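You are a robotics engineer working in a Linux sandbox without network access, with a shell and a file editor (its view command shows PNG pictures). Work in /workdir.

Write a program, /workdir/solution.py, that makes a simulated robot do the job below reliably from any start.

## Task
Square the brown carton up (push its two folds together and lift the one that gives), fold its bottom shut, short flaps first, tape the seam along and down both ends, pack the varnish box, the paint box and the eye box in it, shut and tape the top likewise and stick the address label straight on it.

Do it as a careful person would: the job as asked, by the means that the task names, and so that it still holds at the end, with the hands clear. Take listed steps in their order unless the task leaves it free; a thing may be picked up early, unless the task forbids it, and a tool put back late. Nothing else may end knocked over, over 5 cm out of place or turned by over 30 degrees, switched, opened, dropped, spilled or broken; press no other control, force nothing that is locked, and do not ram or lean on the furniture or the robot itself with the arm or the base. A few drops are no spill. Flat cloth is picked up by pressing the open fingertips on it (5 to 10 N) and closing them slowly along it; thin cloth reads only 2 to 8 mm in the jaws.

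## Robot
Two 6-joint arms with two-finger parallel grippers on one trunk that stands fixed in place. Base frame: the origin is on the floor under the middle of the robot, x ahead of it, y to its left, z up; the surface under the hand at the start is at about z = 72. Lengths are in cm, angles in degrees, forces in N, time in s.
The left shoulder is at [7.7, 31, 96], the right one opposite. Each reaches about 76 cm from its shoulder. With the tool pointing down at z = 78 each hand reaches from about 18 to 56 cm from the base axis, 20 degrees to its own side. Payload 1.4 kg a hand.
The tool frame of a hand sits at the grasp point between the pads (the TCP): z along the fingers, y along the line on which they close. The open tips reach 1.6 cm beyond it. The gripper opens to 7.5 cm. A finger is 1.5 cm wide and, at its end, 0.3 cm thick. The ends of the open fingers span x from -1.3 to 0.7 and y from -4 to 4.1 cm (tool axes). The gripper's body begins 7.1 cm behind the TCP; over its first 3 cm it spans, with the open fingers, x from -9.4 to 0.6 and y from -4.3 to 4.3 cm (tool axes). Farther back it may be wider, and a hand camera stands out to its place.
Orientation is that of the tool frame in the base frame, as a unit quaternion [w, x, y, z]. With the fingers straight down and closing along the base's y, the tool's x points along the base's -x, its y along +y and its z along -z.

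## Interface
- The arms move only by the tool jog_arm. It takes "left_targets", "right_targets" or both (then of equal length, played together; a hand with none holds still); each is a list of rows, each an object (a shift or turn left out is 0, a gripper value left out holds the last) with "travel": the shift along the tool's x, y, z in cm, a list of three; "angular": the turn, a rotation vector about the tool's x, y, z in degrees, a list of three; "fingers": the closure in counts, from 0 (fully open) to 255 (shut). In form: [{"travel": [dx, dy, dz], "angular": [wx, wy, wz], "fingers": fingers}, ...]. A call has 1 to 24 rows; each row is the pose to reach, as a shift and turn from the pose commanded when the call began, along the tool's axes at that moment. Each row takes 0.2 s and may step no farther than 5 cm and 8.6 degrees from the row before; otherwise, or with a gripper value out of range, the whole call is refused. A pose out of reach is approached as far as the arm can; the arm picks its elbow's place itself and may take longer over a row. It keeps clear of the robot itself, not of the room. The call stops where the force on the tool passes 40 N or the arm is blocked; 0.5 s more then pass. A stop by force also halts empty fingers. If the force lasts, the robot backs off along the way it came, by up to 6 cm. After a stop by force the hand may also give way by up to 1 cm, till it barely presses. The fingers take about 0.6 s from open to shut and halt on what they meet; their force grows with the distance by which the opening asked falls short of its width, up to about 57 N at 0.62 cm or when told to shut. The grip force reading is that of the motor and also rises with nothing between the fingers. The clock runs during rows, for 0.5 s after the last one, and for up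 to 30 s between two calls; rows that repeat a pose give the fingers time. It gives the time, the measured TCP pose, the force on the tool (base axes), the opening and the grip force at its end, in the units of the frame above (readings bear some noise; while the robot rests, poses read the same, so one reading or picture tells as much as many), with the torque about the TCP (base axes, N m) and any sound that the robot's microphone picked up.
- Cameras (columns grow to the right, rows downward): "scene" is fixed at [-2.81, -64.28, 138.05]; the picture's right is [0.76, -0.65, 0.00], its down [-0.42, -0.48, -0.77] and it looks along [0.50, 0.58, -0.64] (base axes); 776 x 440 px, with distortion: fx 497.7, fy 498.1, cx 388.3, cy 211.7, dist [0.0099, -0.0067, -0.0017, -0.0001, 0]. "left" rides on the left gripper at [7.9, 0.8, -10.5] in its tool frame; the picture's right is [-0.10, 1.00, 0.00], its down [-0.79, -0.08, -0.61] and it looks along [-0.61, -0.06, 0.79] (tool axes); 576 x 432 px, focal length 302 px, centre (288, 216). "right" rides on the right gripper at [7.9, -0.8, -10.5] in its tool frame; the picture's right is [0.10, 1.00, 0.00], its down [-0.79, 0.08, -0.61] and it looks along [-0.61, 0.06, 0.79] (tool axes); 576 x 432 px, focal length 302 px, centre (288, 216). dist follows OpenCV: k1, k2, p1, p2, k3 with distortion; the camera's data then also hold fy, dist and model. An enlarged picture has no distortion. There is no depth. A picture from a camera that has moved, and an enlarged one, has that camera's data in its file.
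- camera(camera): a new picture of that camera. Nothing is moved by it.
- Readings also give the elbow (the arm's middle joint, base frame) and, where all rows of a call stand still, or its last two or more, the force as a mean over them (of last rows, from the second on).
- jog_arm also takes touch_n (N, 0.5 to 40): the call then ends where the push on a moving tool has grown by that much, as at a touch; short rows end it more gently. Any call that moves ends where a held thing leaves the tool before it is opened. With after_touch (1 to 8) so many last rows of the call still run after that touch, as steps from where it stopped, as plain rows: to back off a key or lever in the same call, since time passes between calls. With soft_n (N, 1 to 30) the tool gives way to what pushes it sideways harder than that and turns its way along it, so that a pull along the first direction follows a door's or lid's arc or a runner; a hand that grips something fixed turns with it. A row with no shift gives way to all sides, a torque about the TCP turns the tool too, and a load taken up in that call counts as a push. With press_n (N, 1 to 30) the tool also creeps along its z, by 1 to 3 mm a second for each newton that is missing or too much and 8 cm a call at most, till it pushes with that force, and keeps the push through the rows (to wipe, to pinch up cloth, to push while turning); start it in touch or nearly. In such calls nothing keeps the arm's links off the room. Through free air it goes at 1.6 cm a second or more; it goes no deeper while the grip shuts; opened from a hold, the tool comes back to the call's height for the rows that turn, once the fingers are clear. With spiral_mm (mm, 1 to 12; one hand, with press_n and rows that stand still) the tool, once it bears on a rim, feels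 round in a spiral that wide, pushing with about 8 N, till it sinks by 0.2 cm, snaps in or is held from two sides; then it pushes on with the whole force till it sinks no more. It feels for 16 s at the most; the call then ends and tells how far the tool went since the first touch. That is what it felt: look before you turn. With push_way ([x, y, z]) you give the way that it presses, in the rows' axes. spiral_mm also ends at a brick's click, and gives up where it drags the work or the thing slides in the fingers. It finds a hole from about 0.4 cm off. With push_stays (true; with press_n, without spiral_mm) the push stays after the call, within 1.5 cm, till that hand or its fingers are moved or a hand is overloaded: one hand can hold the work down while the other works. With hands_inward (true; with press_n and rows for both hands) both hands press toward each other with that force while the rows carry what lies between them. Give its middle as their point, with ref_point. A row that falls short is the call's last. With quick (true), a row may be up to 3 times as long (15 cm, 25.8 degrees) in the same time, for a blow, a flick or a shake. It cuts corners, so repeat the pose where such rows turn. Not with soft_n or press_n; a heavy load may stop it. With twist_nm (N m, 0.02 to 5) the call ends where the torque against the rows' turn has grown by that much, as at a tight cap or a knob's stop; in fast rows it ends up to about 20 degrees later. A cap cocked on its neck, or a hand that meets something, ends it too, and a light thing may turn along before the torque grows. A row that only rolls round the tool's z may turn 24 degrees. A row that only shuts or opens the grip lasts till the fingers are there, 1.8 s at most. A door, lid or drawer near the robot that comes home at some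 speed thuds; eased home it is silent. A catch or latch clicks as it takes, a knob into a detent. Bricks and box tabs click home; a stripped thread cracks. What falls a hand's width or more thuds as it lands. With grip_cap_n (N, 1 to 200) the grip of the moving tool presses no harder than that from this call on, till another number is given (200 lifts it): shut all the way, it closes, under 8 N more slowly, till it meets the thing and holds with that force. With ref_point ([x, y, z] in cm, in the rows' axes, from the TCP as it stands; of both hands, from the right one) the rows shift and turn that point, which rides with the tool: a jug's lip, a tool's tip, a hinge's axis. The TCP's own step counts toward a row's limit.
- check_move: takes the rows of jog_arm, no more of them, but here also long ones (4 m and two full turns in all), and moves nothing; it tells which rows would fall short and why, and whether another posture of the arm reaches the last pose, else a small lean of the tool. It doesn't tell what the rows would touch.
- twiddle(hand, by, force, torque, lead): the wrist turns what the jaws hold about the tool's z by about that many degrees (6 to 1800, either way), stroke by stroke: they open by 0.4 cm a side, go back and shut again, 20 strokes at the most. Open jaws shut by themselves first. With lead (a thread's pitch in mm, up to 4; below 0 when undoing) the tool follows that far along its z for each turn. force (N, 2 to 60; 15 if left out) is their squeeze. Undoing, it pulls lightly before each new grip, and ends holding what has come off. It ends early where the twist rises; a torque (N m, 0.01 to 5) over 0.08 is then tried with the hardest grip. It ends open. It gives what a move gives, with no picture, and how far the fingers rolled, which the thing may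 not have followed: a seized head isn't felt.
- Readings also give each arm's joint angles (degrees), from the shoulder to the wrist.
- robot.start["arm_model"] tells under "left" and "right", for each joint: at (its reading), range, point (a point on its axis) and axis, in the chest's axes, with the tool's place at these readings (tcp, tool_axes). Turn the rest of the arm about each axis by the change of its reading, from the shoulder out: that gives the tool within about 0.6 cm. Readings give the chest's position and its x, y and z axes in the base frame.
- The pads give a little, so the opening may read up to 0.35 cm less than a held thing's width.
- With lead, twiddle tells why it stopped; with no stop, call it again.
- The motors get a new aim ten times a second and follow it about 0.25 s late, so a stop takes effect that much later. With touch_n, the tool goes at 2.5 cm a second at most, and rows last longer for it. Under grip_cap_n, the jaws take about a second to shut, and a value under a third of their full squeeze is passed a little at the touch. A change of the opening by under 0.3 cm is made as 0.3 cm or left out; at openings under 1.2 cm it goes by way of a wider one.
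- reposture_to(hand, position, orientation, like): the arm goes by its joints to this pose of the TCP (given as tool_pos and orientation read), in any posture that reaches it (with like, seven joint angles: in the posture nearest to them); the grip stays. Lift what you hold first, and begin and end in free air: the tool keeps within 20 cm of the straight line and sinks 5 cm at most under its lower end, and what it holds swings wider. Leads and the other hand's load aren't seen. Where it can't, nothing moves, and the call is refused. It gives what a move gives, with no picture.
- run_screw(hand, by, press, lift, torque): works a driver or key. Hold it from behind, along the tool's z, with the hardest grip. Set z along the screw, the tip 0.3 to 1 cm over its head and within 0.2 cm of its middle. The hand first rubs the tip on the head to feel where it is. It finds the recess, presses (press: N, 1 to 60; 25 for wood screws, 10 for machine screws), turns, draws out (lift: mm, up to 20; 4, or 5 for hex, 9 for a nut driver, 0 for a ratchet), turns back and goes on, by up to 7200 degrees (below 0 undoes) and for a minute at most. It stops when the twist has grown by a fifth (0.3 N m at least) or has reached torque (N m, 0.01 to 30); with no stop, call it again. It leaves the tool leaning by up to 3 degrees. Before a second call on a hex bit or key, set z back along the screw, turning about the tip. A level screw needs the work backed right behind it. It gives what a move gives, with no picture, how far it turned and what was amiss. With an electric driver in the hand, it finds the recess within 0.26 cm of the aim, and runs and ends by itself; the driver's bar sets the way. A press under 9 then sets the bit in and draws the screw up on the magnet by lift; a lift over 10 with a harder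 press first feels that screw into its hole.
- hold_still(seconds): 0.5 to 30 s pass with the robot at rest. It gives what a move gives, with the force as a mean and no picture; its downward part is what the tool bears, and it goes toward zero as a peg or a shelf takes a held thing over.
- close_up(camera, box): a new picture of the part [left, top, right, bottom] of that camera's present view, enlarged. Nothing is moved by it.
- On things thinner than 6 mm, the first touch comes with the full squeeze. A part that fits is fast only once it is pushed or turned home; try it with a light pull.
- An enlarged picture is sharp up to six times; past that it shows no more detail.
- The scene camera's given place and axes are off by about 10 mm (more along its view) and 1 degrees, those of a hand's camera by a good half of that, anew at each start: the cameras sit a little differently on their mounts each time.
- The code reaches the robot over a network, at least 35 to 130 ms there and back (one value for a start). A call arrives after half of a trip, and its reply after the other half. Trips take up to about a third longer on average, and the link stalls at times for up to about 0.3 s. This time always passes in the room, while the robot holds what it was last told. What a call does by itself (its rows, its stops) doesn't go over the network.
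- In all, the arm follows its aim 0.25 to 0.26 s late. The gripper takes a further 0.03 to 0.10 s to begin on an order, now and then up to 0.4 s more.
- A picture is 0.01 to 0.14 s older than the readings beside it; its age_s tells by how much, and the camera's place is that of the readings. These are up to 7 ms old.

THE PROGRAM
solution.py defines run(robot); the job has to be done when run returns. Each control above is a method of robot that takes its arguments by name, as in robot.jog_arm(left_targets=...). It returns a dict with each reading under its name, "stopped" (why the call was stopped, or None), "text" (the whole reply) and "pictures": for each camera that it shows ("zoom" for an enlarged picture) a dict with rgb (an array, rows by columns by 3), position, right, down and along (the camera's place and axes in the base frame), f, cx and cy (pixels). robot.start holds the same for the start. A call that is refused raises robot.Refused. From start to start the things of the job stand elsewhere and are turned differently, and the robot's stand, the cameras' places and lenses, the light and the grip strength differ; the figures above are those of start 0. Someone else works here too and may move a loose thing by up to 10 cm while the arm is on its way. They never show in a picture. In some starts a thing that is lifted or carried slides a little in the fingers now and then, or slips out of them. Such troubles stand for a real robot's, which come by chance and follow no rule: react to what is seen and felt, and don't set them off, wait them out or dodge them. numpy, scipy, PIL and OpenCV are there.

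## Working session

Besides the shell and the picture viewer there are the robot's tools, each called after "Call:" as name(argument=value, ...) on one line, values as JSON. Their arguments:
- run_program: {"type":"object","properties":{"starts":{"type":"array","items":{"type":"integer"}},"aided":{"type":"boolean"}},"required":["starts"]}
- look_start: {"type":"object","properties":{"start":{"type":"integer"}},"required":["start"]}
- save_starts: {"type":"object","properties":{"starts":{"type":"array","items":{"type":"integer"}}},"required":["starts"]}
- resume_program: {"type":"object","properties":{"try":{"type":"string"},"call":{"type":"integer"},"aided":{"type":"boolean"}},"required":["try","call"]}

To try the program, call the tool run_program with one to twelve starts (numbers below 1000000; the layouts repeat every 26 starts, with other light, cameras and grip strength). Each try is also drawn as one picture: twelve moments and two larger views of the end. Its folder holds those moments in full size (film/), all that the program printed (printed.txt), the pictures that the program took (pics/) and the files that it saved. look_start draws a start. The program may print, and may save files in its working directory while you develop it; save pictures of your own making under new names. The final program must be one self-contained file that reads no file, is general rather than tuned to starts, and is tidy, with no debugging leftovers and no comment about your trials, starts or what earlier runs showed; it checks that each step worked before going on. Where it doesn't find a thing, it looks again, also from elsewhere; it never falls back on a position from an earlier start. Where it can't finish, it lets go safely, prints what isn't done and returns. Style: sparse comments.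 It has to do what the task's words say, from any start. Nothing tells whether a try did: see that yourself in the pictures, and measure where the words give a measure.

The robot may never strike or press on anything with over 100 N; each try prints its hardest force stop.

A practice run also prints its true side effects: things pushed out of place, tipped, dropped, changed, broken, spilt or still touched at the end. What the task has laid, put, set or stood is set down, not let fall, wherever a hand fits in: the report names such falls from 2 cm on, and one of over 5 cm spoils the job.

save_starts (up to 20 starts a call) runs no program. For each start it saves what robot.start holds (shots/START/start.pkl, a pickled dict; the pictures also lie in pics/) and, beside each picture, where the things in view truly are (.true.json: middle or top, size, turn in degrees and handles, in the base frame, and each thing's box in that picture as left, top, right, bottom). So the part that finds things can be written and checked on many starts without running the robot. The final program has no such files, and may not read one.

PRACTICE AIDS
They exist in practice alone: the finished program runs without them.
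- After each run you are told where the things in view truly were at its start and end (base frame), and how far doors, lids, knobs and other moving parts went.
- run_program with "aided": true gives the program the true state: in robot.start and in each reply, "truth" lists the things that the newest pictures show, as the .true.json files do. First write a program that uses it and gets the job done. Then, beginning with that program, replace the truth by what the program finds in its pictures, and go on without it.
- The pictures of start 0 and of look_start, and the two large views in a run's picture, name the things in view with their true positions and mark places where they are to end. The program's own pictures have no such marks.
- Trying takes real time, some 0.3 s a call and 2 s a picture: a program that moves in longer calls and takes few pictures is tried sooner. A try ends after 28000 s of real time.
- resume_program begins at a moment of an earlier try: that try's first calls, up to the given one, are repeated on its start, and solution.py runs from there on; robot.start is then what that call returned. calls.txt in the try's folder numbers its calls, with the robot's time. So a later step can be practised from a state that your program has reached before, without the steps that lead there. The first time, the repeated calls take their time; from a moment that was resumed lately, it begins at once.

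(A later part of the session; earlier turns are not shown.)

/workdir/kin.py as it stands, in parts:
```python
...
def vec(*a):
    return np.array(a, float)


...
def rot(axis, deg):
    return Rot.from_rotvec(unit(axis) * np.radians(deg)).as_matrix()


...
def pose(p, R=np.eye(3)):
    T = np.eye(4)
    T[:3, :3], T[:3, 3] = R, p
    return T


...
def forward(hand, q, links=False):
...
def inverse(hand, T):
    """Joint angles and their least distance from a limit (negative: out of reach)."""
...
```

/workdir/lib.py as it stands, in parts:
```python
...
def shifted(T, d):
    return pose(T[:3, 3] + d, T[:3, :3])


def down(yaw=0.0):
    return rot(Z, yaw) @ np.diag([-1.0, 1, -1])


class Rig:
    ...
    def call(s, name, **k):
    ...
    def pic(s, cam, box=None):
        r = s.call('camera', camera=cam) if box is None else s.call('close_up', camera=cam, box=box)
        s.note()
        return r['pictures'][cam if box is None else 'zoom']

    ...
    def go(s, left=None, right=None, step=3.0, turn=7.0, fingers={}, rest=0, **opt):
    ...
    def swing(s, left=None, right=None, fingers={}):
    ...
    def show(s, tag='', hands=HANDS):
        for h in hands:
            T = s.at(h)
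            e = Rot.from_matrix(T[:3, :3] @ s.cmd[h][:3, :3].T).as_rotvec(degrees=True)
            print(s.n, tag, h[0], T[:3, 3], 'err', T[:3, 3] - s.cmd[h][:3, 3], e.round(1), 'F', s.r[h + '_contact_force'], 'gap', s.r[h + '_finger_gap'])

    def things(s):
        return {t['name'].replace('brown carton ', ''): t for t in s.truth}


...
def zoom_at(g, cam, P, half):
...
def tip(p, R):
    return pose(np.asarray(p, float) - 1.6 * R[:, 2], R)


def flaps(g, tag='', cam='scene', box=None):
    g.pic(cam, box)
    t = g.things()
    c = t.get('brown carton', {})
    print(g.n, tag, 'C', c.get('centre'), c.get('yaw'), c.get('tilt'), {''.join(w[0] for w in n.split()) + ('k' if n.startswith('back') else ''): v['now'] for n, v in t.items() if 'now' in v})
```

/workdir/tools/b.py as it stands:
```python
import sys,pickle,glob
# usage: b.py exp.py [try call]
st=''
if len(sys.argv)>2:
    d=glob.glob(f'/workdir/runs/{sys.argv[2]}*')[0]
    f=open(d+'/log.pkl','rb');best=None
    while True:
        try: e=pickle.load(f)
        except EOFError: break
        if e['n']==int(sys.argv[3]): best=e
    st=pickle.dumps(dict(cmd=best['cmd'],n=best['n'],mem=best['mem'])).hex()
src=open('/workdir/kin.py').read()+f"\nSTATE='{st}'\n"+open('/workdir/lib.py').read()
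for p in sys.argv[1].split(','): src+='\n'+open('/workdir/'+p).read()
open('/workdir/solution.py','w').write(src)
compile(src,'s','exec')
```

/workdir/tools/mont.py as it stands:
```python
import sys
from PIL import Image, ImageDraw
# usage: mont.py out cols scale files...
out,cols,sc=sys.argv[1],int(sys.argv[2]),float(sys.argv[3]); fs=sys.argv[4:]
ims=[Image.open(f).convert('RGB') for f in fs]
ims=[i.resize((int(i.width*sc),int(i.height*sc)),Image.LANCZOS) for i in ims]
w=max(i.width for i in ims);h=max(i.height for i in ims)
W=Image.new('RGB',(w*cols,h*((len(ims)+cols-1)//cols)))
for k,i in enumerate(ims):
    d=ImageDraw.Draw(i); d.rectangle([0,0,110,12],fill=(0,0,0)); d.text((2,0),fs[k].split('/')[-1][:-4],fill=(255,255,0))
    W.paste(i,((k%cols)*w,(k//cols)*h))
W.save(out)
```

Call:
run_program(starts=[25], aided=true)

```text
start 25: the program ran to its end; ended at 37 s after 34 calls; force stops 0; side effects: order carton is still touched; picture: runs/006_start25/film.png
truly, at the start (base frame, cm): brown carton middle [38.8, -19.5, 72.2], turned -90.0 degrees; varnish box middle [27.7, -1.8, 74.1], turned -62.0 degrees; brown carton inside top [34.3, -19.5, 79.8], turned -90.0 degrees; paint box middle [38.4, -1.2, 73.6], turned -148.0 degrees; eye box middle [38.5, 21.2, 73.4], turned 71.0 degrees; address label middle [50.3, 7.0, 79.5], turned -90.0 degrees; brown carton left bottom flap middle [30.3, -16.5, 72.8], turned to 0.0 degrees (shut 90.0, open 0.0); brown carton front bottom flap middle [29.9, -19.5, 72.2], turned to 0.0 degrees (shut 90.0, open 0.0); brown carton left wall middle [38.8, -16.5, 72.8], turned to 2.0 degrees (shut 90.0, open 0.0); brown carton back bottom flap middle [29.9, -34.5, 73.1], turned to 0.0 degrees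 (shut 90.0, open 0.0); brown carton back wall middle [38.8, -34.5, 73.1], turned to 178.0 degrees (shut 90.0, open 0.0); brown carton left top flap middle [47.3, -16.5, 72.8], turned to 0.0 degrees (shut 90.0, open 0.0); brown carton right bottom flap middle [30.3, -37.5, 72.4], turned to -0.0 degrees (shut 90.0, open 0.0); brown carton front top flap middle [47.7, -19.5, 72.2], turned to 0.0 degrees (shut 90.0, open 0.0); brown carton right wall middle [38.8, -37.5, 72.4], turned to 2.0 degrees (shut 90.0, open 0.0); brown carton back top flap middle [47.7, -34.5, 73.1], turned to 0.0 degrees (shut 90.0, open 0.0)
truly, at the end (base frame, cm): brown carton middle [38.7, -18.3, 72.2], turned -90.0 degrees; varnish box middle [27.7, -1.8, 74.1], turned -62.0 degrees; brown carton inside top [34.3, -18.2, 79.8], turned -90.0 degrees; paint box middle [38.4, -1.3, 73.6], turned -148.0 degrees; eye box middle [38.5, 21.2, 73.4], turned 71.0 degrees; address label middle [50.3, 7.0, 79.5], turned -90.0 degrees; brown carton left wall middle [38.7, -15.2, 72.8], turned to 2.0 degrees (shut 90.0, open 0.0); brown carton left top flap middle [47.2, -15.3, 72.8], turned to 0.0 degrees (shut 90.0, open 0.0); brown carton left bottom flap middle [30.2, -15.2, 72.8], turned to 0.0 degrees (shut 90.0, open 0.0); brown carton right wall middle [38.6, -36.3, 72.4], turned to 2.0 degrees (shut 90.0, open 0.0); brown carton back wall middle [38.6, -33.2, 73.1], turned to 178.0 degrees (shut 90.0, open 0.0); brown carton front bottom flap middle [29.8, -18.2, 72.2], turned to -0.0 degrees (shut 90.0, open 0.0); brown carton right top flap middle [47.1, -36.3, 72.4], turned to -0.0 degrees (shut 90.0, open 0.0); brown carton right bottom flap middle [30.1, -36.2, 72.4], turned to -0.0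 degrees (shut 90.0, open 0.0); brown carton back top flap middle [47.5, -33.3, 73.1], turned to 0.0 degrees (shut 90.0, open 0.0); brown carton back bottom flap middle [29.8, -33.2, 73.1], turned to 0.0 degrees (shut 90.0, open 0.0)
truly, parts that move: brown carton left bottom flap turns from 90 (shut) to 0 (open) degrees: 0 at the start, 0 to 0 on the way, 0 at the end; brown carton front bottom flap turns from 90 (shut) to 0 (open) degrees: 0 at the start, 0 to 0 on the way, -0 at the end; brown carton left wall turns from 90 (shut) to 0 (open) degrees: 2 at the start, 2 to 2 on the way, 2 at the end; brown carton back bottom flap turns from 90 (shut) to 0 (open) degrees: 0 at the start, 0 to 0 on the way, 0 at the end; brown carton back wall turns from 90 (shut) to 0 (open) degrees: 178 at the start, 178 to 178 on the way, 178 at the end; brown carton left top flap turns from 90 (shut) to 0 (open) degrees: 0 at the start, 0 to 0 on the way, 0 at the end; brown carton right bottom flap turns from 90 (shut) to 0 (open) degrees: -0 at the start, -0 to -0 on the way, -0 at the end; brown carton front top flap turns from 90 (shut) to 0 (open) degrees: 0 at the start, 0 to 0 on the way, -0 at the end
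] err [ 0.04 -0.88 -1.96] [-6.1 -0.3  0.1] F [-1.9, 3.0, 1.2] gap 0.0
20  C [38.7, -18.2, 72.2] -90.0 0 {'lw': 2.0, 'rw': 2.0, 'bwk': 178.0, 'ltf': 0.0, 'lbf': 0.0, 'rbf': -0.0, 'ftf': -0.0, 'btfk': 0.0, 'bbfk': 0.0, 'fbf': 0.0}
REACH right [-32.96  64.08  63.16  90.61  46.59 -48.51] -2.610012908396243
21 45 l [39.15 -7.9  74.01] err [0.35 0.03 0.77] [-0.8 -0.7  0.1] F [-3.0, 2.7, 1.7] gap 0.0
21 45 r [ 38.42 -41.11  79.14] err [-0.38 -0.61 -2.97] [-4.7  1.   0.1] F [3.6, -3.8, -3.0] gap 0.0
22  C [38.7, -18.2, 72.2] -90.0 0 {'rw': 2.0, 'lw': 2.0, 'bwk': 178.0, 'rbf': -0.0, 'ltf': 0.0, 'lbf': 0.0, 'bbfk': 0.0, 'btfk': 0.0, 'fbf': 0.0}
23 60 l [39.14 -7.91 74.  ] err [0.34 0.02 0.76] [-0.8 -0.7  0.1] F [-3.6, 3.7, 1.4] gap 0.0
23 60 r [ 38.41 -38.43  80.96] err [-0.39 -0.62 -3.22] [-4.8  0.9  0.2] F [3.6, -3.6, -0.9] gap 0.0
24  C [38.7, -18.2, 72.2] -90.0 0 {'rw': 2.0, 'lw': 2.0, 'bwk': 178.0, 'ltf': 0.0, 'rbf': -0.0, 'rtf': -0.0, 'bbfk': 0.0, 'lbf': 0.0, 'btfk': 0.0, 'fbf': 0.0}
25 75 l [39.14 -7.92 74.  ] err [0.34 0.01 0.76] [-0.8 -0.7  0.1] F [-3.7, 2.7, 1.3] gap 0.0
25 75 r [ 38.5  -35.37  82.1 ] err [-0.3  -0.69 -3.37] [-4.9  0.8  0.2] F [1.6, -1.4, -0.8] gap 0.0
26  C [38.7, -18.2, 72.2] -90.0 0 {'lw': 2.0, 'bwk': 178.0, 'rw': 2.0, 'ltf': 0.0, 'bbfk': 0.0, 'lbf': 0.0, 'rbf': -0.0, 'btfk': 0.0, 'rtf': -0.0, 'ftf': -0.0, 'fbf': 0.0}
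27 90 l [39.14 -7.92 74.  ] err [0.34 0.01 0.76] [-0.8 -0.7  0.1] F [-2.9, 2.3, 2.5] gap 0.0
27 90 r [ 38.57 -31.93  82.12] err [-0.23 -0.62 -3.8 ] [-4.9  0.8  0.2] F [3.9, -2.1, -2.1] gap 0.0
28  C [38.7, -18.3, 72.2] -90.0 0 {'lw': 2.0, 'bwk': 178.0, 'rw': 2.0, 'ltf': 0.0, 'bbfk': 0.0, 'lbf': 0.0, 'btfk': 0.0, 'rbf': -0.0, 'rtf': -0.0, 'ftf': -0.0, 'fbf': 0.0}
29 100 l [39.13 -7.92 73.99] err [0.33 0.01 0.75] [-0.8 -0.7  0.1] F [-2.5, 1.8, 1.7] gap 0.0
29 100 r [ 38.57 -29.7   81.76] err [-0.23 -0.65 -3.96] [-5.2  0.9  0.1] F [5.4, -3.7, -1.9] gap 0.0
30  C [38.7, -18.3, 72.2] -90.0 0 {'lw': 2.0, 'bwk': 178.0, 'rw': 2.0, 'ltf': 0.0, 'lbf': 0.0, 'bbfk': 0.0, 'btfk': 0.0, 'rbf': -0.0, 'rtf': -0.0, 'ftf': -0.0, 'fbf': 0.0}
REACH right [-33.56  59.68  58.44 100.16  46.95 -49.15] -12.161712254204858
32 released C [38.7, -18.3, 72.2] -90.0 0 {'lw': 2.0, 'ltf': 0.0, 'lbf': 0.0, 'rw': 2.0, 'bwk': 178.0, 'fbf': 0.0, 'rtf': -0.0, 'rbf': -0.0, 'btfk': 0.0, 'bbfk': 0.0}
34 later C [38.7, -18.3, 72.2] -90.0 0 {'lw': 2.0, 'ltf': 0.0, 'lbf': 0.0, 'rw': 2.0, 'bwk': 178.0, 'fbf': -0.0, 'rtf': -0.0, 'rbf': -0.0, 'btfk': 0.0, 'bbfk': 0.0}
```

```bash
cd /workdir; cat runs/006*/printed.txt | cut -c1-200; python3 tools/mont.py /tmp/m.png 3 0.6 $(ls runs/006*/pics/*.png | grep -v 000_ | sed -n '1,2p;4p;6p;8p;10p;12,14p')
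```

```text
2  l [39.16 -7.12 75.38] err [ 0.36 -0.19  0.54] [ 0.1 -0.4  0.3] F [-3.3, 1.0, 1.7] gap 0.0
2  r [ 39.15 -47.85  75.62] err [ 0.35 -0.55  0.73] [-0.8 -0.3  0.2] F [0.2, -0.3, 1.6] gap 0.0
5 73 l [39.28 -7.25 75.24] err [ 0.48 -0.32  0.9 ] [-0.2 -0.8  0.4] F [-1.6, 0.7, 2.7] gap 0.0
5 73 r [ 39.05 -47.74  75.05] err [ 0.25 -0.44  0.66] [-0.8 -0.3  0.2] F [0.7, -0.5, 0.1] gap 0.0
6 72.5 l [39.33 -7.32 74.74] err [ 0.53 -0.39  0.9 ] [-0.5 -0.9  0.2] F [-0.7, -0.4, 2.4] gap 0.0
6 72.5 r [ 38.92 -47.7   74.42] err [ 0.12 -0.4   0.53] [-0.7 -0.2  0.2] F [0.5, -0.6, 0.8] gap 0.0
7 72 l [39.2  -7.31 74.17] err [ 0.4  -0.38  0.83] [-0.6 -0.7  0.1] F [-0.4, -0.3, 1.7] gap 0.0
7 72 r [ 38.93 -47.7   73.91] err [ 0.13 -0.4   0.52] [-0.7 -0.3  0.2] F [-0.8, -0.1, 1.5] gap 0.0
8 71.5 l [39.37 -7.45 74.04] err [ 0.57 -0.52  1.2 ] [-1.1 -1.1  0.1] F [-1.3, 0.2, 2.4] gap 0.0
8 71.5 r [ 38.92 -47.71  73.73] err [ 0.12 -0.41  0.84] [-0.7 -0.3  0.2] F [-1.0, 1.5, 3.2] gap 0.0
9  l [39.16 -7.87 74.03] err [0.36 0.06 0.79] [-0.8 -0.7  0.1] F [-3.9, 2.5, 2.3] gap 0.0
9  r [ 38.94 -47.05  73.68] err [ 0.14 -1.25  0.29] [-1.3 -0.7 -0.1] F [1.7, -6.6, 2.4] gap 0.0
10  C [38.8, -19.5, 72.2] -90.0 0 {'rw': 2.0, 'lw': 2.0, 'bwk': 178.0, 'ltf': 0.0, 'rbf': -0.0, 'lbf': 0.0, 'btfk': 0.0, 'bbfk': 0.0, 'fbf': 0.0}
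11  l [39.16 -7.88 74.03] err [0.36 0.05 0.79] [-0.8 -0.7  0.1] F [-3.8, 3.6, 2.2] gap 0.0
11  r [ 39.02 -46.29  73.68] err [ 0.22 -1.49  0.29] [-1.9 -0.8  0. ] F [1.7, -6.2, 2.5] gap 0.0
12  C [38.8, -19.5, 72.2] -90.0 0 {'rw': 2.0, 'lw': 2.0, 'bwk': 178.0, 'rbf': -0.0, 'ltf': 0.0, 'lbf': 0.0, 'btfk': 0.0, 'bbfk': 0.0, 'fbf': 0.0}
13 5 l [39.15 -7.88 74.02] err [0.35 0.05 0.78] [-0.8 -0.7  0.1] F [-2.4, 3.0, 1.8] gap 0.0
13 5 r [ 39.08 -45.18  74.88] err [ 0.28 -0.32  0.35] [-1.2 -0.3 -0.5] F [1.0, 0.0, -0.4] gap 0.0
14  C [38.7, -18.2, 72.2] -90.0 0 {'lw': 2.0, 'rw': 2.0, 'ltf': 0.0, 'bwk': 178.0, 'rbf': -0.0, 'lbf': 0.0, 'btfk': 0.0, 'bbfk': 0.0, 'fbf': 0.0}
15 10 l [39.15 -7.88 74.02] err [0.35 0.05 0.78] [-0.8 -0.7  0.1] F [-3.1, 3.3, 2.3] gap 0.0
15 10 r [ 38.98 -44.73  76.  ] err [0.18 0.09 0.34] [-0.8 -0.2  0.2] F [-4.6, 3.3, 1.6] gap 0.0
16  C [38.7, -18.2, 72.2] -90.0 0 {'rw': 2.0, 'lw': 2.0, 'bwk': 178.0, 'ltf': 0.0, 'rbf': -0.0, 'lbf': 0.0, 'btfk': 0.0, 'bbfk': 0.0, 'fbf': 0.0}
REACH right [-36.09  71.55  55.05  88.47  51.76 -48.6 ] -0.4675020340280298
17 20 l [39.15 -7.89 74.02] err [0.35 0.04 0.78] [-0.8 -0.7  0.1] F [-2.5, 2.5, 1.0] gap 0.0
17 20 r [ 38.83 -44.29  77.94] err [0.03 0.09 0.12] [-1.1 -0.2  0.2] F [-5.9, 4.8, 1.3] gap 0.0
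18  C [38.7, -18.2, 72.2] -90.0 0 {'lw': 2.0, 'rw': 2.0, 'bwk': 178.0, 'ltf': 0.0, 'lbf': 0.0, 'rbf': -0.0, 'ftf': -0.0, 'btfk': 0.0, 'bbfk': 0.0, 'fbf': 0.0}
REACH right [-36.03  72.33  52.07  95.63  48.51 -51.74] -7.631170291238959
19 30 l [39.15 -7.89 74.01] err [0.35 0.04 0.77] [-0.8 -0.7  0.1] F [-3.7, 3.1, 2.0] gap 0.0
19 30 r [ 38.84 -44.31  77.96] err [ 0.04 -0.88 -1.96] [-6.1 -0.3  0.1] F [-1.9, 3.0, 1.2] gap 0.0
20  C [38.7, -18.2, 72.2] -90.0 0 {'lw': 2.0, 'rw': 2.0, 'bwk': 178.0, 'ltf': 0.0, 'lbf': 0.0, 'rbf': -0.0, 'ftf': -0.0, 'btfk': 0.0, 'bbfk': 0.0, 'fbf': 0.0}
REACH right [-32.96  64.08  63.16  90.61  46.59 -48.51] -2.610012908396243
21 45 l [39.15 -7.9  74.01] err [0.35 0.03 0.77] [-0.8 -0.7  0.1] F [-3.0, 2.7, 1.7] gap 0.0
21 45 r [ 38.42 -41.11  79.14] err [-0.38 -0.61 -2.97] [-4.7  1.   0.1] F [3.6, -3.8, -3.0] gap 0.0
22  C [38.7, -18.2, 72.2] -90.0 0 {'rw': 2.0, 'lw': 2.0, 'bwk': 178.0, 'rbf': -0.0, 'ltf': 0.0, 'lbf': 0.0, 'bbfk': 0.0, 'btfk': 0.0, 'fbf': 0.0}
23 60 l [39.14 -7.91 74.  ] err [0.34 0.02 0.76] [-0.8 -0.7  0.1] F [-3.6, 3.7, 1.4] gap 0.0
23 60 r [ 38.41 -38.43  80.96] err [-0.39 -0.62 -3.22] [-4.8  0.9  0.2] F [3.6, -3.6, -0.9] gap 0.0
24  C [38.7, -18.2, 72.2] -90.0 0 {'rw': 2.0, 'lw': 2.0, 'bwk': 178.0, 'ltf': 0.0, 'rbf': -0.0, 'rtf': -0.0, 'bbfk': 0.0, 'lbf': 0.0, 'btfk': 0.0, 'fbf': 0.0}
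25 75 l [39.14 -7.92 74.  ] err [0.34 0.01 0.76] [-0.8 -0.7  0.1] F [-3.7, 2.7, 1.3] gap 0.0
25 75 r [ 38.5  -35.37  82.1 ] err [-0.3  -0.69 -3.37] [-4.9  0.8  0.2] F [1.6, -1.4, -0.8] gap 0.0
26  C [38.7, -18.2, 72.2] -90.0 0 {'lw': 2.0, 'bwk': 178.0, 'rw': 2.0, 'ltf': 0.0, 'bbfk': 0.0, 'lbf': 0.0, 'rbf': -0.0, 'btfk': 0.0, 'rtf': -0.0, 'ftf': -0.0, 'fbf': 0.0}
27 90 l [39.14 -7.92 74.  ] err [0.34 0.01 0.76] [-0.8 -0.7  0.1] F [-2.9, 2.3, 2.5] gap 0.0
27 90 r [ 38.57 -31.93  82.12] err [-0.23 -0.62 -3.8 ] [-4.9  0.8  0.2] F [3.9, -2.1, -2.1] gap 0.0
28  C [38.7, -18.3, 72.2] -90.0 0 {'lw': 2.0, 'bwk': 178.0, 'rw': 2.0, 'ltf': 0.0, 'bbfk': 0.0, 'lbf': 0.0, 'btfk': 0.0, 'rbf': -0.0, 'rtf': -0.0, 'ftf': -0.0, 'fbf': 0.0}
29 100 l [39.13 -7.92 73.99] err [0.33 0.01 0.75] [-0.8 -0.7  0.1] F [-2.5, 1.8, 1.7] gap 0.0
29 100 r [ 38.57 -29.7   81.76] err [-0.23 -0.65 -3.96] [-5.2  0.9  0.1] F [5.4, -3.7, -1.9] gap 0.0
30  C [38.7, -18.3, 72.2] -90.0 0 {'lw': 2.0, 'bwk': 178.0, 'rw': 2.0, 'ltf': 0.0, 'lbf': 0.0, 'bbfk': 0.0, 'btfk': 0.0, 'rbf': -0.0, 'rtf': -0.0, 'ftf': -0.0, 'fbf': 0.0}
REACH right [-33.56  59.68  58.44 100.16  46.95 -49.15] -12.161712254204858
32 released C [38.7, -18.3, 72.2] -90.0 0 {'lw': 2.0, 'ltf': 0.0, 'lbf': 0.0, 'rw': 2.0, 'bwk': 178.0, 'fbf': 0.0, 'rtf': -0.0, 'rbf': -0.0, 'btfk': 0.0, 'bbfk': 0.0}
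34 later C [38.7, -18.3, 72.2] -90.0 0 {'lw': 2.0, 'ltf': 0.0, 'lbf': 0.0, 'rw': 2.0, 'bwk': 178.0, 'fbf': -0.0, 'rtf': -0.0, 'rbf': -0.0, 'btfk': 0.0, 'bbfk': 0.0}
```

View /tmp/m.png

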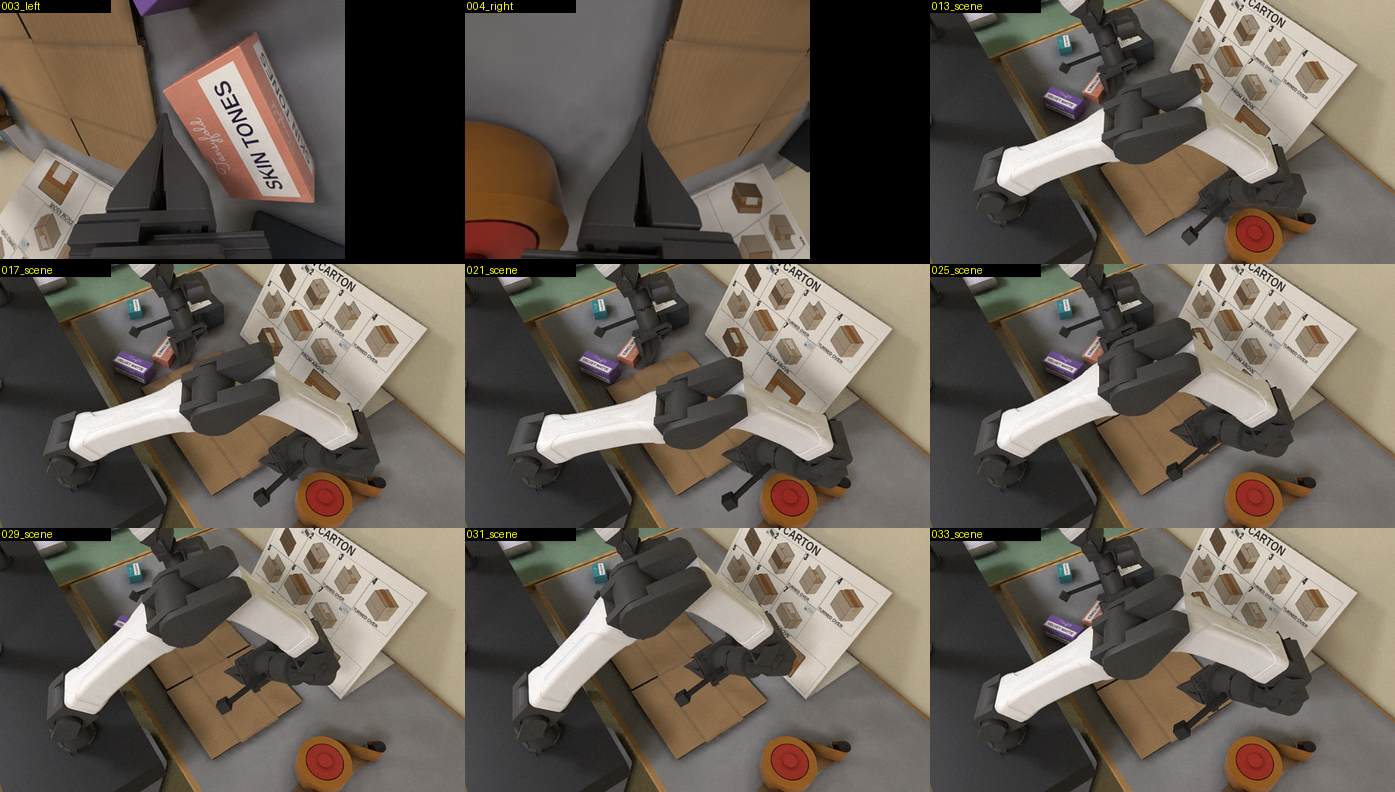

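```bash
cd /workdir; cat >> lib.py <<'E'


def print(*a):
    with open('out.txt', 'a') as f:
        f.write(' '.join(str(x) for x in a) + '\n')
E
sed -i "s/{''.join(w\[0\] for w in n.split()) + ('k' if n.startswith('back') else ''): v\['now'\] for n, v in t.items() if 'now' in v})/' '.join(sorted(('%s=%d' % (n.split()[-2][0].upper() + n[0] if 'flap' in n else 'w' + n[0], v['now'])) for n, v in t.items() if 'now' in v)))/" lib.py
cat > tools/r.sh <<'E'
#!/bin/bash
# r.sh [sed-range] [cols] [scale]: show the newest try
cd /workdir; D=$(ls -d runs/* | tail -1); echo $D; cat $D/out.txt 2>/dev/null | cut -c1-220
[ -n "$1" ] && python3 tools/mont.py /tmp/m.png ${2:-3} ${3:-0.6} $(ls $D/pics/*.png | grep -v /000_ | sed -n "$1")
E
chmod +x tools/r.sh
cat > exp/e1.py <<'E'
def run(robot):
    g = Rig(robot)
    RL, RR = rot(X, -33) @ rot(Y, -10) @ down(0), rot(X, 28) @ rot(Y, -15) @ down(0)
    g.swing(left=tip([38.8, -7.8, 85], RL), right=tip([38.8, -46.5, 85], RR), fingers=dict(left=255, right=255))
    g.go(left=tip([38.8, -7.3, 71.7], RL), right=tip([38.8, -46, 71.8], RR), rest=1)
    g.go(left=tip([38.8, -9.8, 71.7], RL), right=tip([38.8, -42.5, 72.0], RR), step=0.5, rest=1)
    g.show(); flaps(g)
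    for a in [8, 20, 30, 45, 60, 75, 90, 100]:
        r = 12 if a < 40 else 11.5
        R = rot(X, min(28 + a, 55)) @ rot(Y, -20) @ down(0)
        g.go(right=tip([38.8, -30 - r * np.cos(np.radians(a)), 72 + (r+1.5) * np.sin(np.radians(a))], R), step=0.8, turn=3)
        g.show(a); flaps(g)
    g.go(right=shifted(g.cmd['right'], [0, -12, 2]), step=1)
    flaps(g, 'released')
    g.call('hold_still', seconds=10)
    flaps(g, 'later')
E
python3 tools/b.py exp/e1.py
```

```text
(no output)
```

Call:
run_program(starts=[25], aided=true)

```text
start 25: the program ran to its end; ended at 31 s after 24 calls; force stops 0; side effects: order carton right is still touched; order carton left is still touched; picture: runs/007_start25/film.png
truly, at the start (base frame, cm): brown carton middle [38.8, -19.5, 72.2], turned -90.0 degrees; varnish box middle [27.7, -1.8, 74.1], turned -62.0 degrees; brown carton inside top [34.3, -19.5, 79.8], turned -90.0 degrees; paint box middle [38.4, -1.2, 73.6], turned -148.0 degrees; eye box middle [38.5, 21.2, 73.4], turned 71.0 degrees; address label middle [50.3, 7.0, 79.5], turned -90.0 degrees; brown carton left bottom flap middle [30.3, -16.5, 72.8], turned to 0.0 degrees (shut 90.0, open 0.0); brown carton front bottom flap middle [29.9, -19.5, 72.2], turned to 0.0 degrees (shut 90.0, open 0.0); brown carton left wall middle [38.8, -16.5, 72.8], turned to 2.0 degrees (shut 90.0, open 0.0); brown carton back bottom flap middle [29.9, -34.5, 73.1], turned to 0.0 degrees (shut 90.0, open 0.0); brown carton back wall middle [38.8, -34.5, 73.1], turned to 178.0 degrees (shut 90.0, open 0.0); brown carton left top flap middle [47.3, -16.5, 72.8], turned to 0.0 degrees (shut 90.0, open 0.0); brown carton right bottom flap middle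 [30.3, -37.5, 72.4], turned to -0.0 degrees (shut 90.0, open 0.0); brown carton front top flap middle [47.7, -19.5, 72.2], turned to 0.0 degrees (shut 90.0, open 0.0); brown carton right wall middle [38.8, -37.5, 72.4], turned to 2.0 degrees (shut 90.0, open 0.0); brown carton back top flap middle [47.7, -34.5, 73.1], turned to 0.0 degrees (shut 90.0, open 0.0)
truly, at the end (base frame, cm): brown carton middle [39.8, -17.4, 76.6], turned -92.0 degrees; varnish box middle [27.7, -1.7, 74.1], turned -62.0 degrees; brown carton inside top [35.5, -14.0, 83.5], turned -92.0 degrees; paint box middle [38.4, -1.3, 73.6], turned -148.0 degrees; eye box middle [38.5, 21.2, 73.4], turned 71.0 degrees; address label middle [50.3, 7.0, 79.5], turned -90.0 degrees; brown carton right wall middle [39.2, -33.6, 84.4], turned to 2.1 degrees (shut 90.0, open 0.0); brown carton left wall middle [39.9, -14.4, 75.9], turned to 2.1 degrees (shut 90.0, open 0.0); brown carton back wall middle [39.3, -30.6, 83.7], turned to 177.9 degrees (shut 90.0, open 0.0); brown carton right bottom flap middle [30.7, -33.3, 84.4], turned to -0.0 degrees (shut 90.0, open 0.0); brown carton left bottom flap middle [31.4, -14.1, 75.9], turned to 0.0 degrees (shut 90.0, open 0.0); brown carton right top flap middle [47.7, -33.9, 84.4], turned to -0.0 degrees (shut 90.0, open 0.0); brown carton left top flap middle [48.4, -14.7, 75.9], turned to 0.0 degrees (shut 90.0, open 0.0); brown carton back bottom flap middle [30.4, -30.3, 83.7], turned to 0.0 degrees (shut 90.0, open 0.0); brown carton front bottom flap middle [30.9, -17.1, 76.6], turned to 0.0 degrees (shut 90.0, open 0.0); brown carton back top flap middle [48.2, -30.9, 83.7], turned to 0.0 degrees (shut 90.0, open 0.0)
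truly, parts that move: brown carton left bottom flap turns from 90 (shut) to 0 (open) degrees: 0 at the start, 0 to 0 on the way, 0 at the end; brown carton front bottom flap turns from 90 (shut) to 0 (open) degrees: 0 at the start, 0 to 0 on the way, 0 at the end; brown carton left wall turns from 90 (shut) to 0 (open) degrees: 2 at the start, 2 to 2.1 on the way, 2.1 at the end; brown carton back bottom flap turns from 90 (shut) to 0 (open) degrees: 0 at the start, 0 to 0 on the way, 0 at the end; brown carton back wall turns from 90 (shut) to 0 (open) degrees: 178 at the start, 177.9 to 178 on the way, 177.9 at the end; brown carton left top flap turns from 90 (shut) to 0 (open) degrees: 0 at the start, 0 to 0 on the way, 0 at the end; brown carton right bottom flap turns from 90 (shut) to 0 (open) degrees: -0 at the start, -0 to -0 on the way, -0 at the end; brown carton front top flap turns from 90 (shut) to 0 (open) degrees: 0 at the start, 0 to 0 on the way, -0 at the end
```

```bash
cd /workdir; tools/r.sh '1p;3p;5p;7p;9p;11p'
```

```text
runs/007_start25
3  l [39.37 -8.19 74.2 ] err [0.85 0.75 1.18] [-0.4 -0.4  0.5] F [-2.7, 8.1, 6.7] gap 0.0
3  r [ 38.82 -46.11  73.93] err [ 0.43 -2.88  0.57] [-4.4 -1.8 -1. ] F [-0.6, -7.6, 5.1] gap 0.0
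4  C [38.8, -19.5, 72.2] -90.0 0 Bb=0 Bl=0 Br=0 Tb=0 Tf=0 Tl=0 wb=178 wl=2 wr=2
5 8 l [39.37 -8.18 74.2 ] err [0.85 0.76 1.18] [-0.3 -0.4  0.5] F [-2.9, 6.8, 7.5] gap 0.0
5 8 r [ 38.79 -45.25  74.36] err [ 0.54 -2.48 -0.74] [-6.5 -1.  -0. ] F [0.3, -3.8, -0.9] gap 0.0
6  C [38.8, -18.4, 72.3] -90.0 0 Bb=0 Bl=0 Br=0 Tb=0 Tf=0 Tl=0 wb=178 wl=2 wr=2
7 20 l [39.37 -8.18 74.2 ] err [0.85 0.76 1.18] [-0.3 -0.4  0.5] F [-2.4, 8.1, 6.9] gap 0.0
7 20 r [ 39.04 -45.24  76.98] err [ 0.79 -2.85 -0.64] [-8.  -2.6  0.2] F [-1.9, -2.1, 0.2] gap 0.0
8  C [38.8, -18.3, 73.1] -89.0 5 Bb=0 Bl=0 Br=0 Tb=0 Tf=0 Tl=0 wb=178 wl=2 wr=2
9 30 l [39.37 -8.18 74.2 ] err [0.85 0.76 1.18] [-0.3 -0.4  0.5] F [-1.9, 7.4, 7.2] gap 0.0
9 30 r [ 39.3  -45.01  78.77] err [ 1.05 -3.39 -0.84] [-9.3 -4.4  0.5] F [-2.5, -2.8, 1.7] gap 0.0
10  C [38.9, -18.3, 73.7] -89.0 8 Bb=0 Bf=0 Bl=0 Br=0 Tb=0 Tf=0 Tl=0 wb=178 wl=2 wr=2
11 45 l [39.37 -8.17 74.2 ] err [0.85 0.77 1.18] [-0.3 -0.3  0.6] F [-2.7, 7.9, 6.7] gap 0.0
11 45 r [ 39.55 -44.44  80.55] err [ 1.3  -5.08 -1.5 ] [-11.2  -6.2  -0.4] F [1.5, -14.9, 0.7] gap 0.0
12  C [39.0, -18.2, 74.2] -88.0 11 Bb=0 Bf=0 Bl=0 Br=0 Tb=0 Tf=0 Tl=0 wb=178 wl=2 wr=2
13 60 l [39.37 -8.17 74.2 ] err [0.85 0.77 1.18] [-0.2 -0.3  0.6] F [-2.3, 7.7, 6.6] gap 0.0
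13 60 r [ 40.79 -43.53  82.98] err [ 2.54 -6.55 -1.14] [-14.3  -9.7  -1.6] F [2.3, -17.6, 2.0] gap 0.0
14  C [39.7, -18.0, 74.9] -86.0 15 Bb=0 Bf=0 Bl=0 Br=0 Tb=0 Tf=0 Tl=0 wb=178 wl=2 wr=2
15 75 l [39.38 -8.14 74.19] err [0.86 0.8  1.17] [-0.1  0.2  1.2] F [-2.6, 6.9, 7.2] gap 0.0
15 75 r [ 42.21 -42.33  84.95] err [ 3.96 -8.12 -0.47] [-17.3 -13.9  -2.8] F [2.4, -19.3, 4.1] gap 0.0
16  C [40.9, -17.7, 75.5] -85.0 19 Bb=0 Bf=0 Bl=0 Br=0 Tb=0 Tf=0 Tl=0 wb=178 wl=2 wr=2
17 90 l [39.39 -8.11 74.17] err [0.87 0.83 1.15] [-0.   0.4  1.5] F [-2.2, 7.4, 7.4] gap 0.0
17 90 r [ 44.52 -41.08  86.68] err [ 6.27 -9.85  0.82] [-20.5 -19.6  -4.4] F [3.4, -23.7, 6.4] gap 0.0
18  C [41.7, -17.4, 76.1] -81.0 22 Bb=0 Bf=0 Bl=0 Br=0 Tb=0 Tf=0 Tl=0 wb=177 wl=2 wr=2
19 100 l [39.39 -8.1  74.17] err [0.87 0.84 1.15] [-0.   0.5  1.6] F [-3.3, 7.3, 6.9] gap 0.0
19 100 r [ 46.18 -40.34  87.24] err [  7.93 -11.11   1.58] [-23.6 -23.   -6.2] F [4.3, -23.9, 8.7] gap 0.0
20  C [42.3, -17.3, 76.3] -77.0 23 Bb=0 Bf=0 Bl=0 Br=0 Tb=0 Tf=0 Tl=0 Tr=0 wb=177 wl=2
22 released C [39.8, -17.4, 76.6] -92.0 25 Bb=0 Bf=0 Bl=0 Br=0 Tb=0 Tf=0 Tl=0 wb=177 wl=2 wr=2
24 later C [39.8, -17.4, 76.6] -92.0 25 Bb=0 Bf=0 Bl=0 Br=0 Tb=0 Tf=0 Tl=0 wb=177 wl=2 wr=2
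```

View /tmp/m.png

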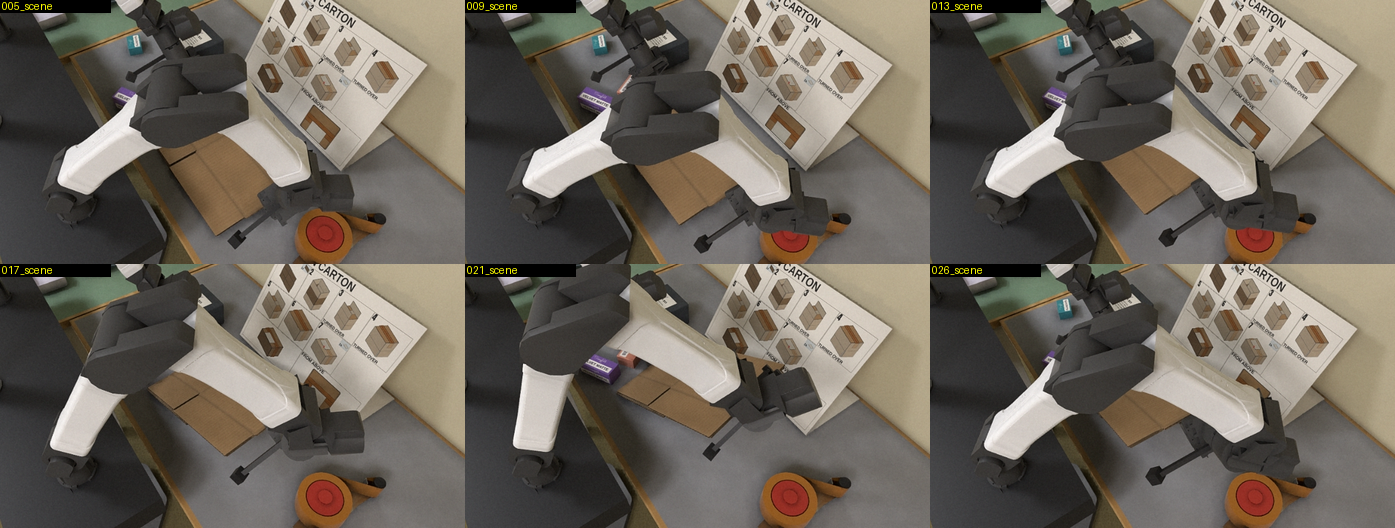

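```bash
cd /workdir; cat > exp/e1.py <<'E'
def run(robot):
    g = Rig(robot)
    R = rot(Y, -35) @ down(0)
    g.swing(left=pose([30, 20, 95], down()), right=pose([30, -46, 90], R))
    g.go(right=pose([30, -46, 76], R))
    zoom_at(g, 'right', vec(33.7, -45, 72.7), 48)
    g.go(right=pose([30, -27, 76], R))
    zoom_at(g, 'right', vec(26, -27, 72.7), 200)
    g.go(right=pose([33, -27, 86], R))
    g.go(right=pose([36, -11, 80], R))
    zoom_at(g, 'right', vec(33.7, -9, 72.5), 48)
    g.swing(right=pose([36, -30, 90], R))
    R = rot(Z, 65) @ rot(Y, -10) @ down(0)
    g.swing(right=pose([31, -42, 82], R))
    g.go(right=pose([31, -42, 76], R))
    zoom_at(g, 'right', vec(33.7, -45, 72.7), 60)
E
python3 tools/b.py exp/e1.py
```

```text
(no output)
```

Call:
run_program(starts=[25], aided=true)

```text
start 25: the program ran to its end; ended at 13 s after 16 calls; force stops 0; side effects: none; picture: runs/008_start25/film.png
truly, at the start (base frame, cm): brown carton middle [38.8, -19.5, 72.2], turned -90.0 degrees; varnish box middle [27.7, -1.8, 74.1], turned -62.0 degrees; brown carton inside top [34.3, -19.5, 79.8], turned -90.0 degrees; paint box middle [38.4, -1.2, 73.6], turned -148.0 degrees; eye box middle [38.5, 21.2, 73.4], turned 71.0 degrees; address label middle [50.3, 7.0, 79.5], turned -90.0 degrees; brown carton left bottom flap middle [30.3, -16.5, 72.8], turned to 0.0 degrees (shut 90.0, open 0.0); brown carton front bottom flap middle [29.9, -19.5, 72.2], turned to 0.0 degrees (shut 90.0, open 0.0); brown carton left wall middle [38.8, -16.5, 72.8], turned to 2.0 degrees (shut 90.0, open 0.0); brown carton back bottom flap middle [29.9, -34.5, 73.1], turned to 0.0 degrees (shut 90.0, open 0.0); brown carton back wall middle [38.8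, -34.5, 73.1], turned to 178.0 degrees (shut 90.0, open 0.0); brown carton left top flap middle [47.3, -16.5, 72.8], turned to 0.0 degrees (shut 90.0, open 0.0); brown carton right bottom flap middle [30.3, -37.5, 72.4], turned to -0.0 degrees (shut 90.0, open 0.0); brown carton front top flap middle [47.7, -19.5, 72.2], turned to 0.0 degrees (shut 90.0, open 0.0); brown carton right wall middle [38.8, -37.5, 72.4], turned to 2.0 degrees (shut 90.0, open 0.0); brown carton back top flap middle [47.7, -34.5, 73.1], turned to 0.0 degrees (shut 90.0, open 0.0)
truly, at the end (base frame, cm): brown carton middle [38.8, -19.5, 72.2], turned -90.0 degrees; varnish box middle [27.7, -1.8, 74.1], turned -62.0 degrees; brown carton inside top [34.3, -19.5, 79.8], turned -90.0 degrees; paint box middle [38.4, -1.2, 73.6], turned -148.0 degrees; eye box middle [38.5, 21.2, 73.4], turned 71.0 degrees; address label middle [50.3, 7.0, 79.5], turned -90.0 degrees; red tape gun middle [40.2, -59.6, 74.9], turned 10.0 degrees; brown carton right bottom flap middle [30.3, -37.5, 72.4], turned to -0.0 degrees (shut 90.0, open 0.0); brown carton right wall middle [38.8, -37.5, 72.4], turned to 2.0 degrees (shut 90.0, open 0.0); brown carton back bottom flap middle [29.9, -34.5, 73.1], turned to 0.0 degrees (shut 90.0, open 0.0); brown carton back wall middle [38.8, -34.5, 73.1], turned to 178.0 degrees (shut 90.0, open 0.0); brown carton back top flap middle [47.7, -34.5, 73.1], turned to 0.0 degrees (shut 90.0, open 0.0); label feeder middle [52.9, 7.0, 75.7], turned -90.0 degrees; brown carton front bottom flap middle [29.9, -19.5, 72.2], turned to 0.0 degrees (shut 90.0, open 0.0); folded yellow t-shirt middle [41.5, 54.5, 75.0], turned -89.0 degrees; brown carton left bottom flap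 middle [30.3, -16.5, 72.8], turned to 0.0 degrees (shut 90.0, open 0.0)
truly, parts that move: brown carton left bottom flap turns from 90 (shut) to 0 (open) degrees: 0 at the start, 0 to 0 on the way, 0 at the end; brown carton front bottom flap turns from 90 (shut) to 0 (open) degrees: 0 at the start, 0 to 0 on the way, 0 at the end; brown carton left wall turns from 90 (shut) to 0 (open) degrees: 2 at the start, 2 to 2 on the way, 2 at the end; brown carton back bottom flap turns from 90 (shut) to 0 (open) degrees: 0 at the start, 0 to 0 on the way, 0 at the end; brown carton back wall turns from 90 (shut) to 0 (open) degrees: 178 at the start, 178 to 178 on the way, 178 at the end; brown carton left top flap turns from 90 (shut) to 0 (open) degrees: 0 at the start, 0 to 0 on the way, 0 at the end; brown carton right bottom flap turns from 90 (shut) to 0 (open) degrees: -0 at the start, -0 to -0 on the way, -0 at the end; brown carton front top flap turns from 90 (shut) to 0 (open) degrees: 0 at the start, 0 to 0 on the way, 0 at the end
```

```bash
cd /workdir; tools/r.sh '2p;4p;6p;8p' 2 1
```

```text
runs/008_start25
```

View /tmp/m.png

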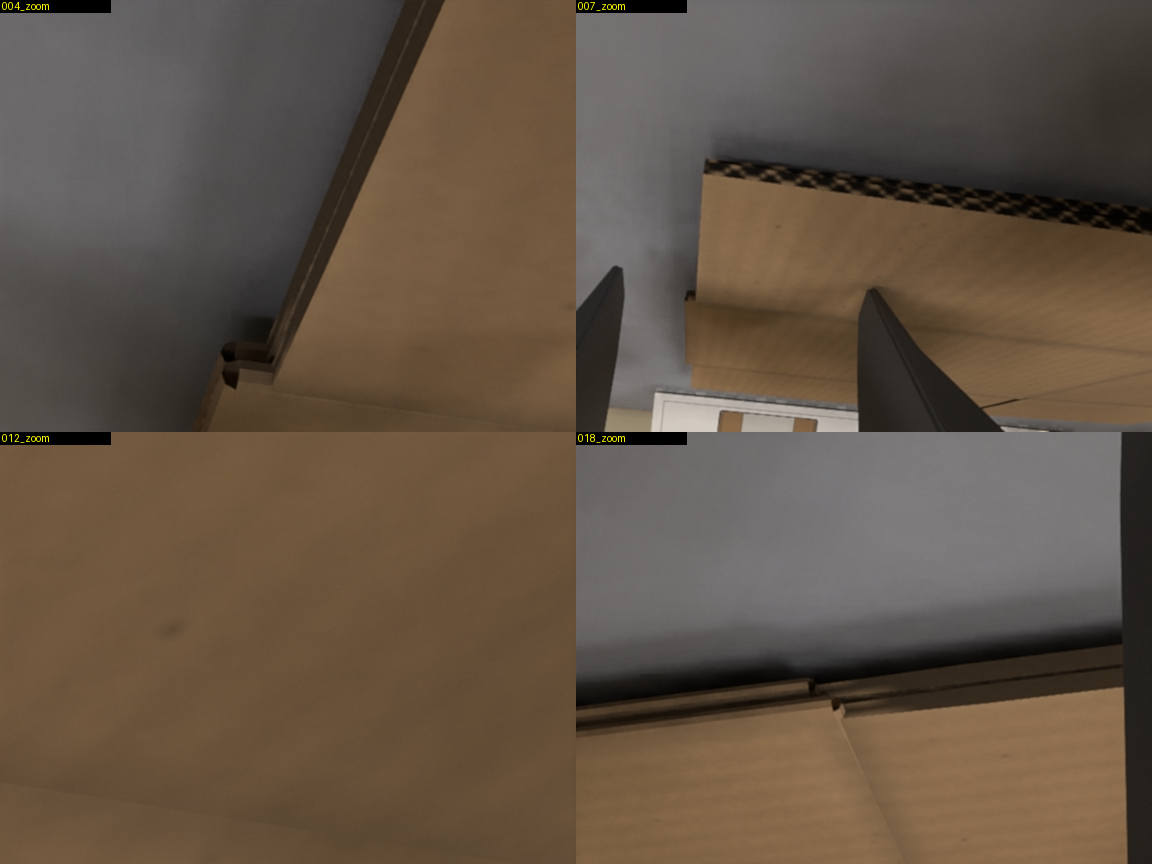

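```bash
cd /workdir; cat >> lib.py <<'E'


KP = vec(80, 80, 80, 10, 10, 10)


def jacobian(h, q, point=None):
    T = forward(h, q)
    point = T[:3, 3] if point is None else point
    local = T[:3, :3].T @ (point - T[:3, 3])
    J = np.zeros((6, 6))
    for j in range(6):
        D = forward(h, q + 0.01 * np.eye(6)[j])
        J[:3, j] = (D[:3, 3] + D[:3, :3] @ local - point) / 100 / np.radians(0.01)
        J[3:, j] = Rot.from_matrix(D[:3, :3] @ T[:3, :3].T).as_rotvec() / np.radians(0.01)
    return J


def pushing(h, T, F, point=None):
    q = inverse(h, T)[0]
    return forward(h, q + np.degrees(jacobian(h, q, point)[:3].T @ np.asarray(F, float) / KP))


def felt(g, h, point=None):
    q = g.q(h)
    tau = KP * np.radians(inverse(h, g.cmd[h])[0] - q)
    J = jacobian(h, q, point)[:3]
    w = 1 / vec(0.7, 0.7, 0.7, 0.12, 0.12, 0.12)
    return np.linalg.lstsq(J.T * w[:, None], tau * w, rcond=None)[0]
E
cat > exp/e1.py <<'E'
def run(robot):
    g = Rig(robot)
    for aL, aR in [(10, 10), (30, -10), (-10, 20), (-10,-10)]:
        RL, RR = rot(X, -aL) @ rot(Y, -15) @ down(0), rot(X, aR) @ rot(Y, -15) @ down(0)
        g.swing(left=tip([38.8, -7.8, 80], RL), right=tip([38.8, -46.5, 80], RR), fingers=dict(left=255, right=255))
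        g.pic('scene', [250, 100, 550, 400]); c = g.things()['brown carton']['centre']; y = c[1] + 10.5; x = c[0]
        g.go(left=tip([x, y+1.7, 71.7], RL), right=tip([x, y-37, 71.8], RR), rest=1)
        for F, z in [(5, 71.9), (15, 72), (30, 72), (30, 74), (30, 77)]:
            g.go(left=pushing('left', tip([x, y+1, 72], RL), [0, -F, -3]), right=pushing('right', tip([x, y-36.2, z], RR), [0, F, 0]), step=1, turn=3, rest=1)
            g.show((aL, aR, F, z)); print(felt(g, 'left'), felt(g, 'right')); flaps(g, box=[250, 100, 550, 400])
            if g.things()['right wall']['now'] > 5: return
        g.go(right=pushing('right', tip([x, y-36.2, 72], RR), [0, 10, 0]), left=pushing('left', tip([x, y+1, 72], RL), [0, -10, -3]))
        g.go(left=tip([x, y+2, 72], RL), right=tip([x, y-38, 72], RR))
        g.go(left=tip([x, y+2, 78], RL), right=tip([x, y-38, 78], RR))
E
sed -i "s/'%s=%d'/'%s=%.1f'/" lib.py; python3 tools/b.py exp/e1.py
```

```text
(no output)
```

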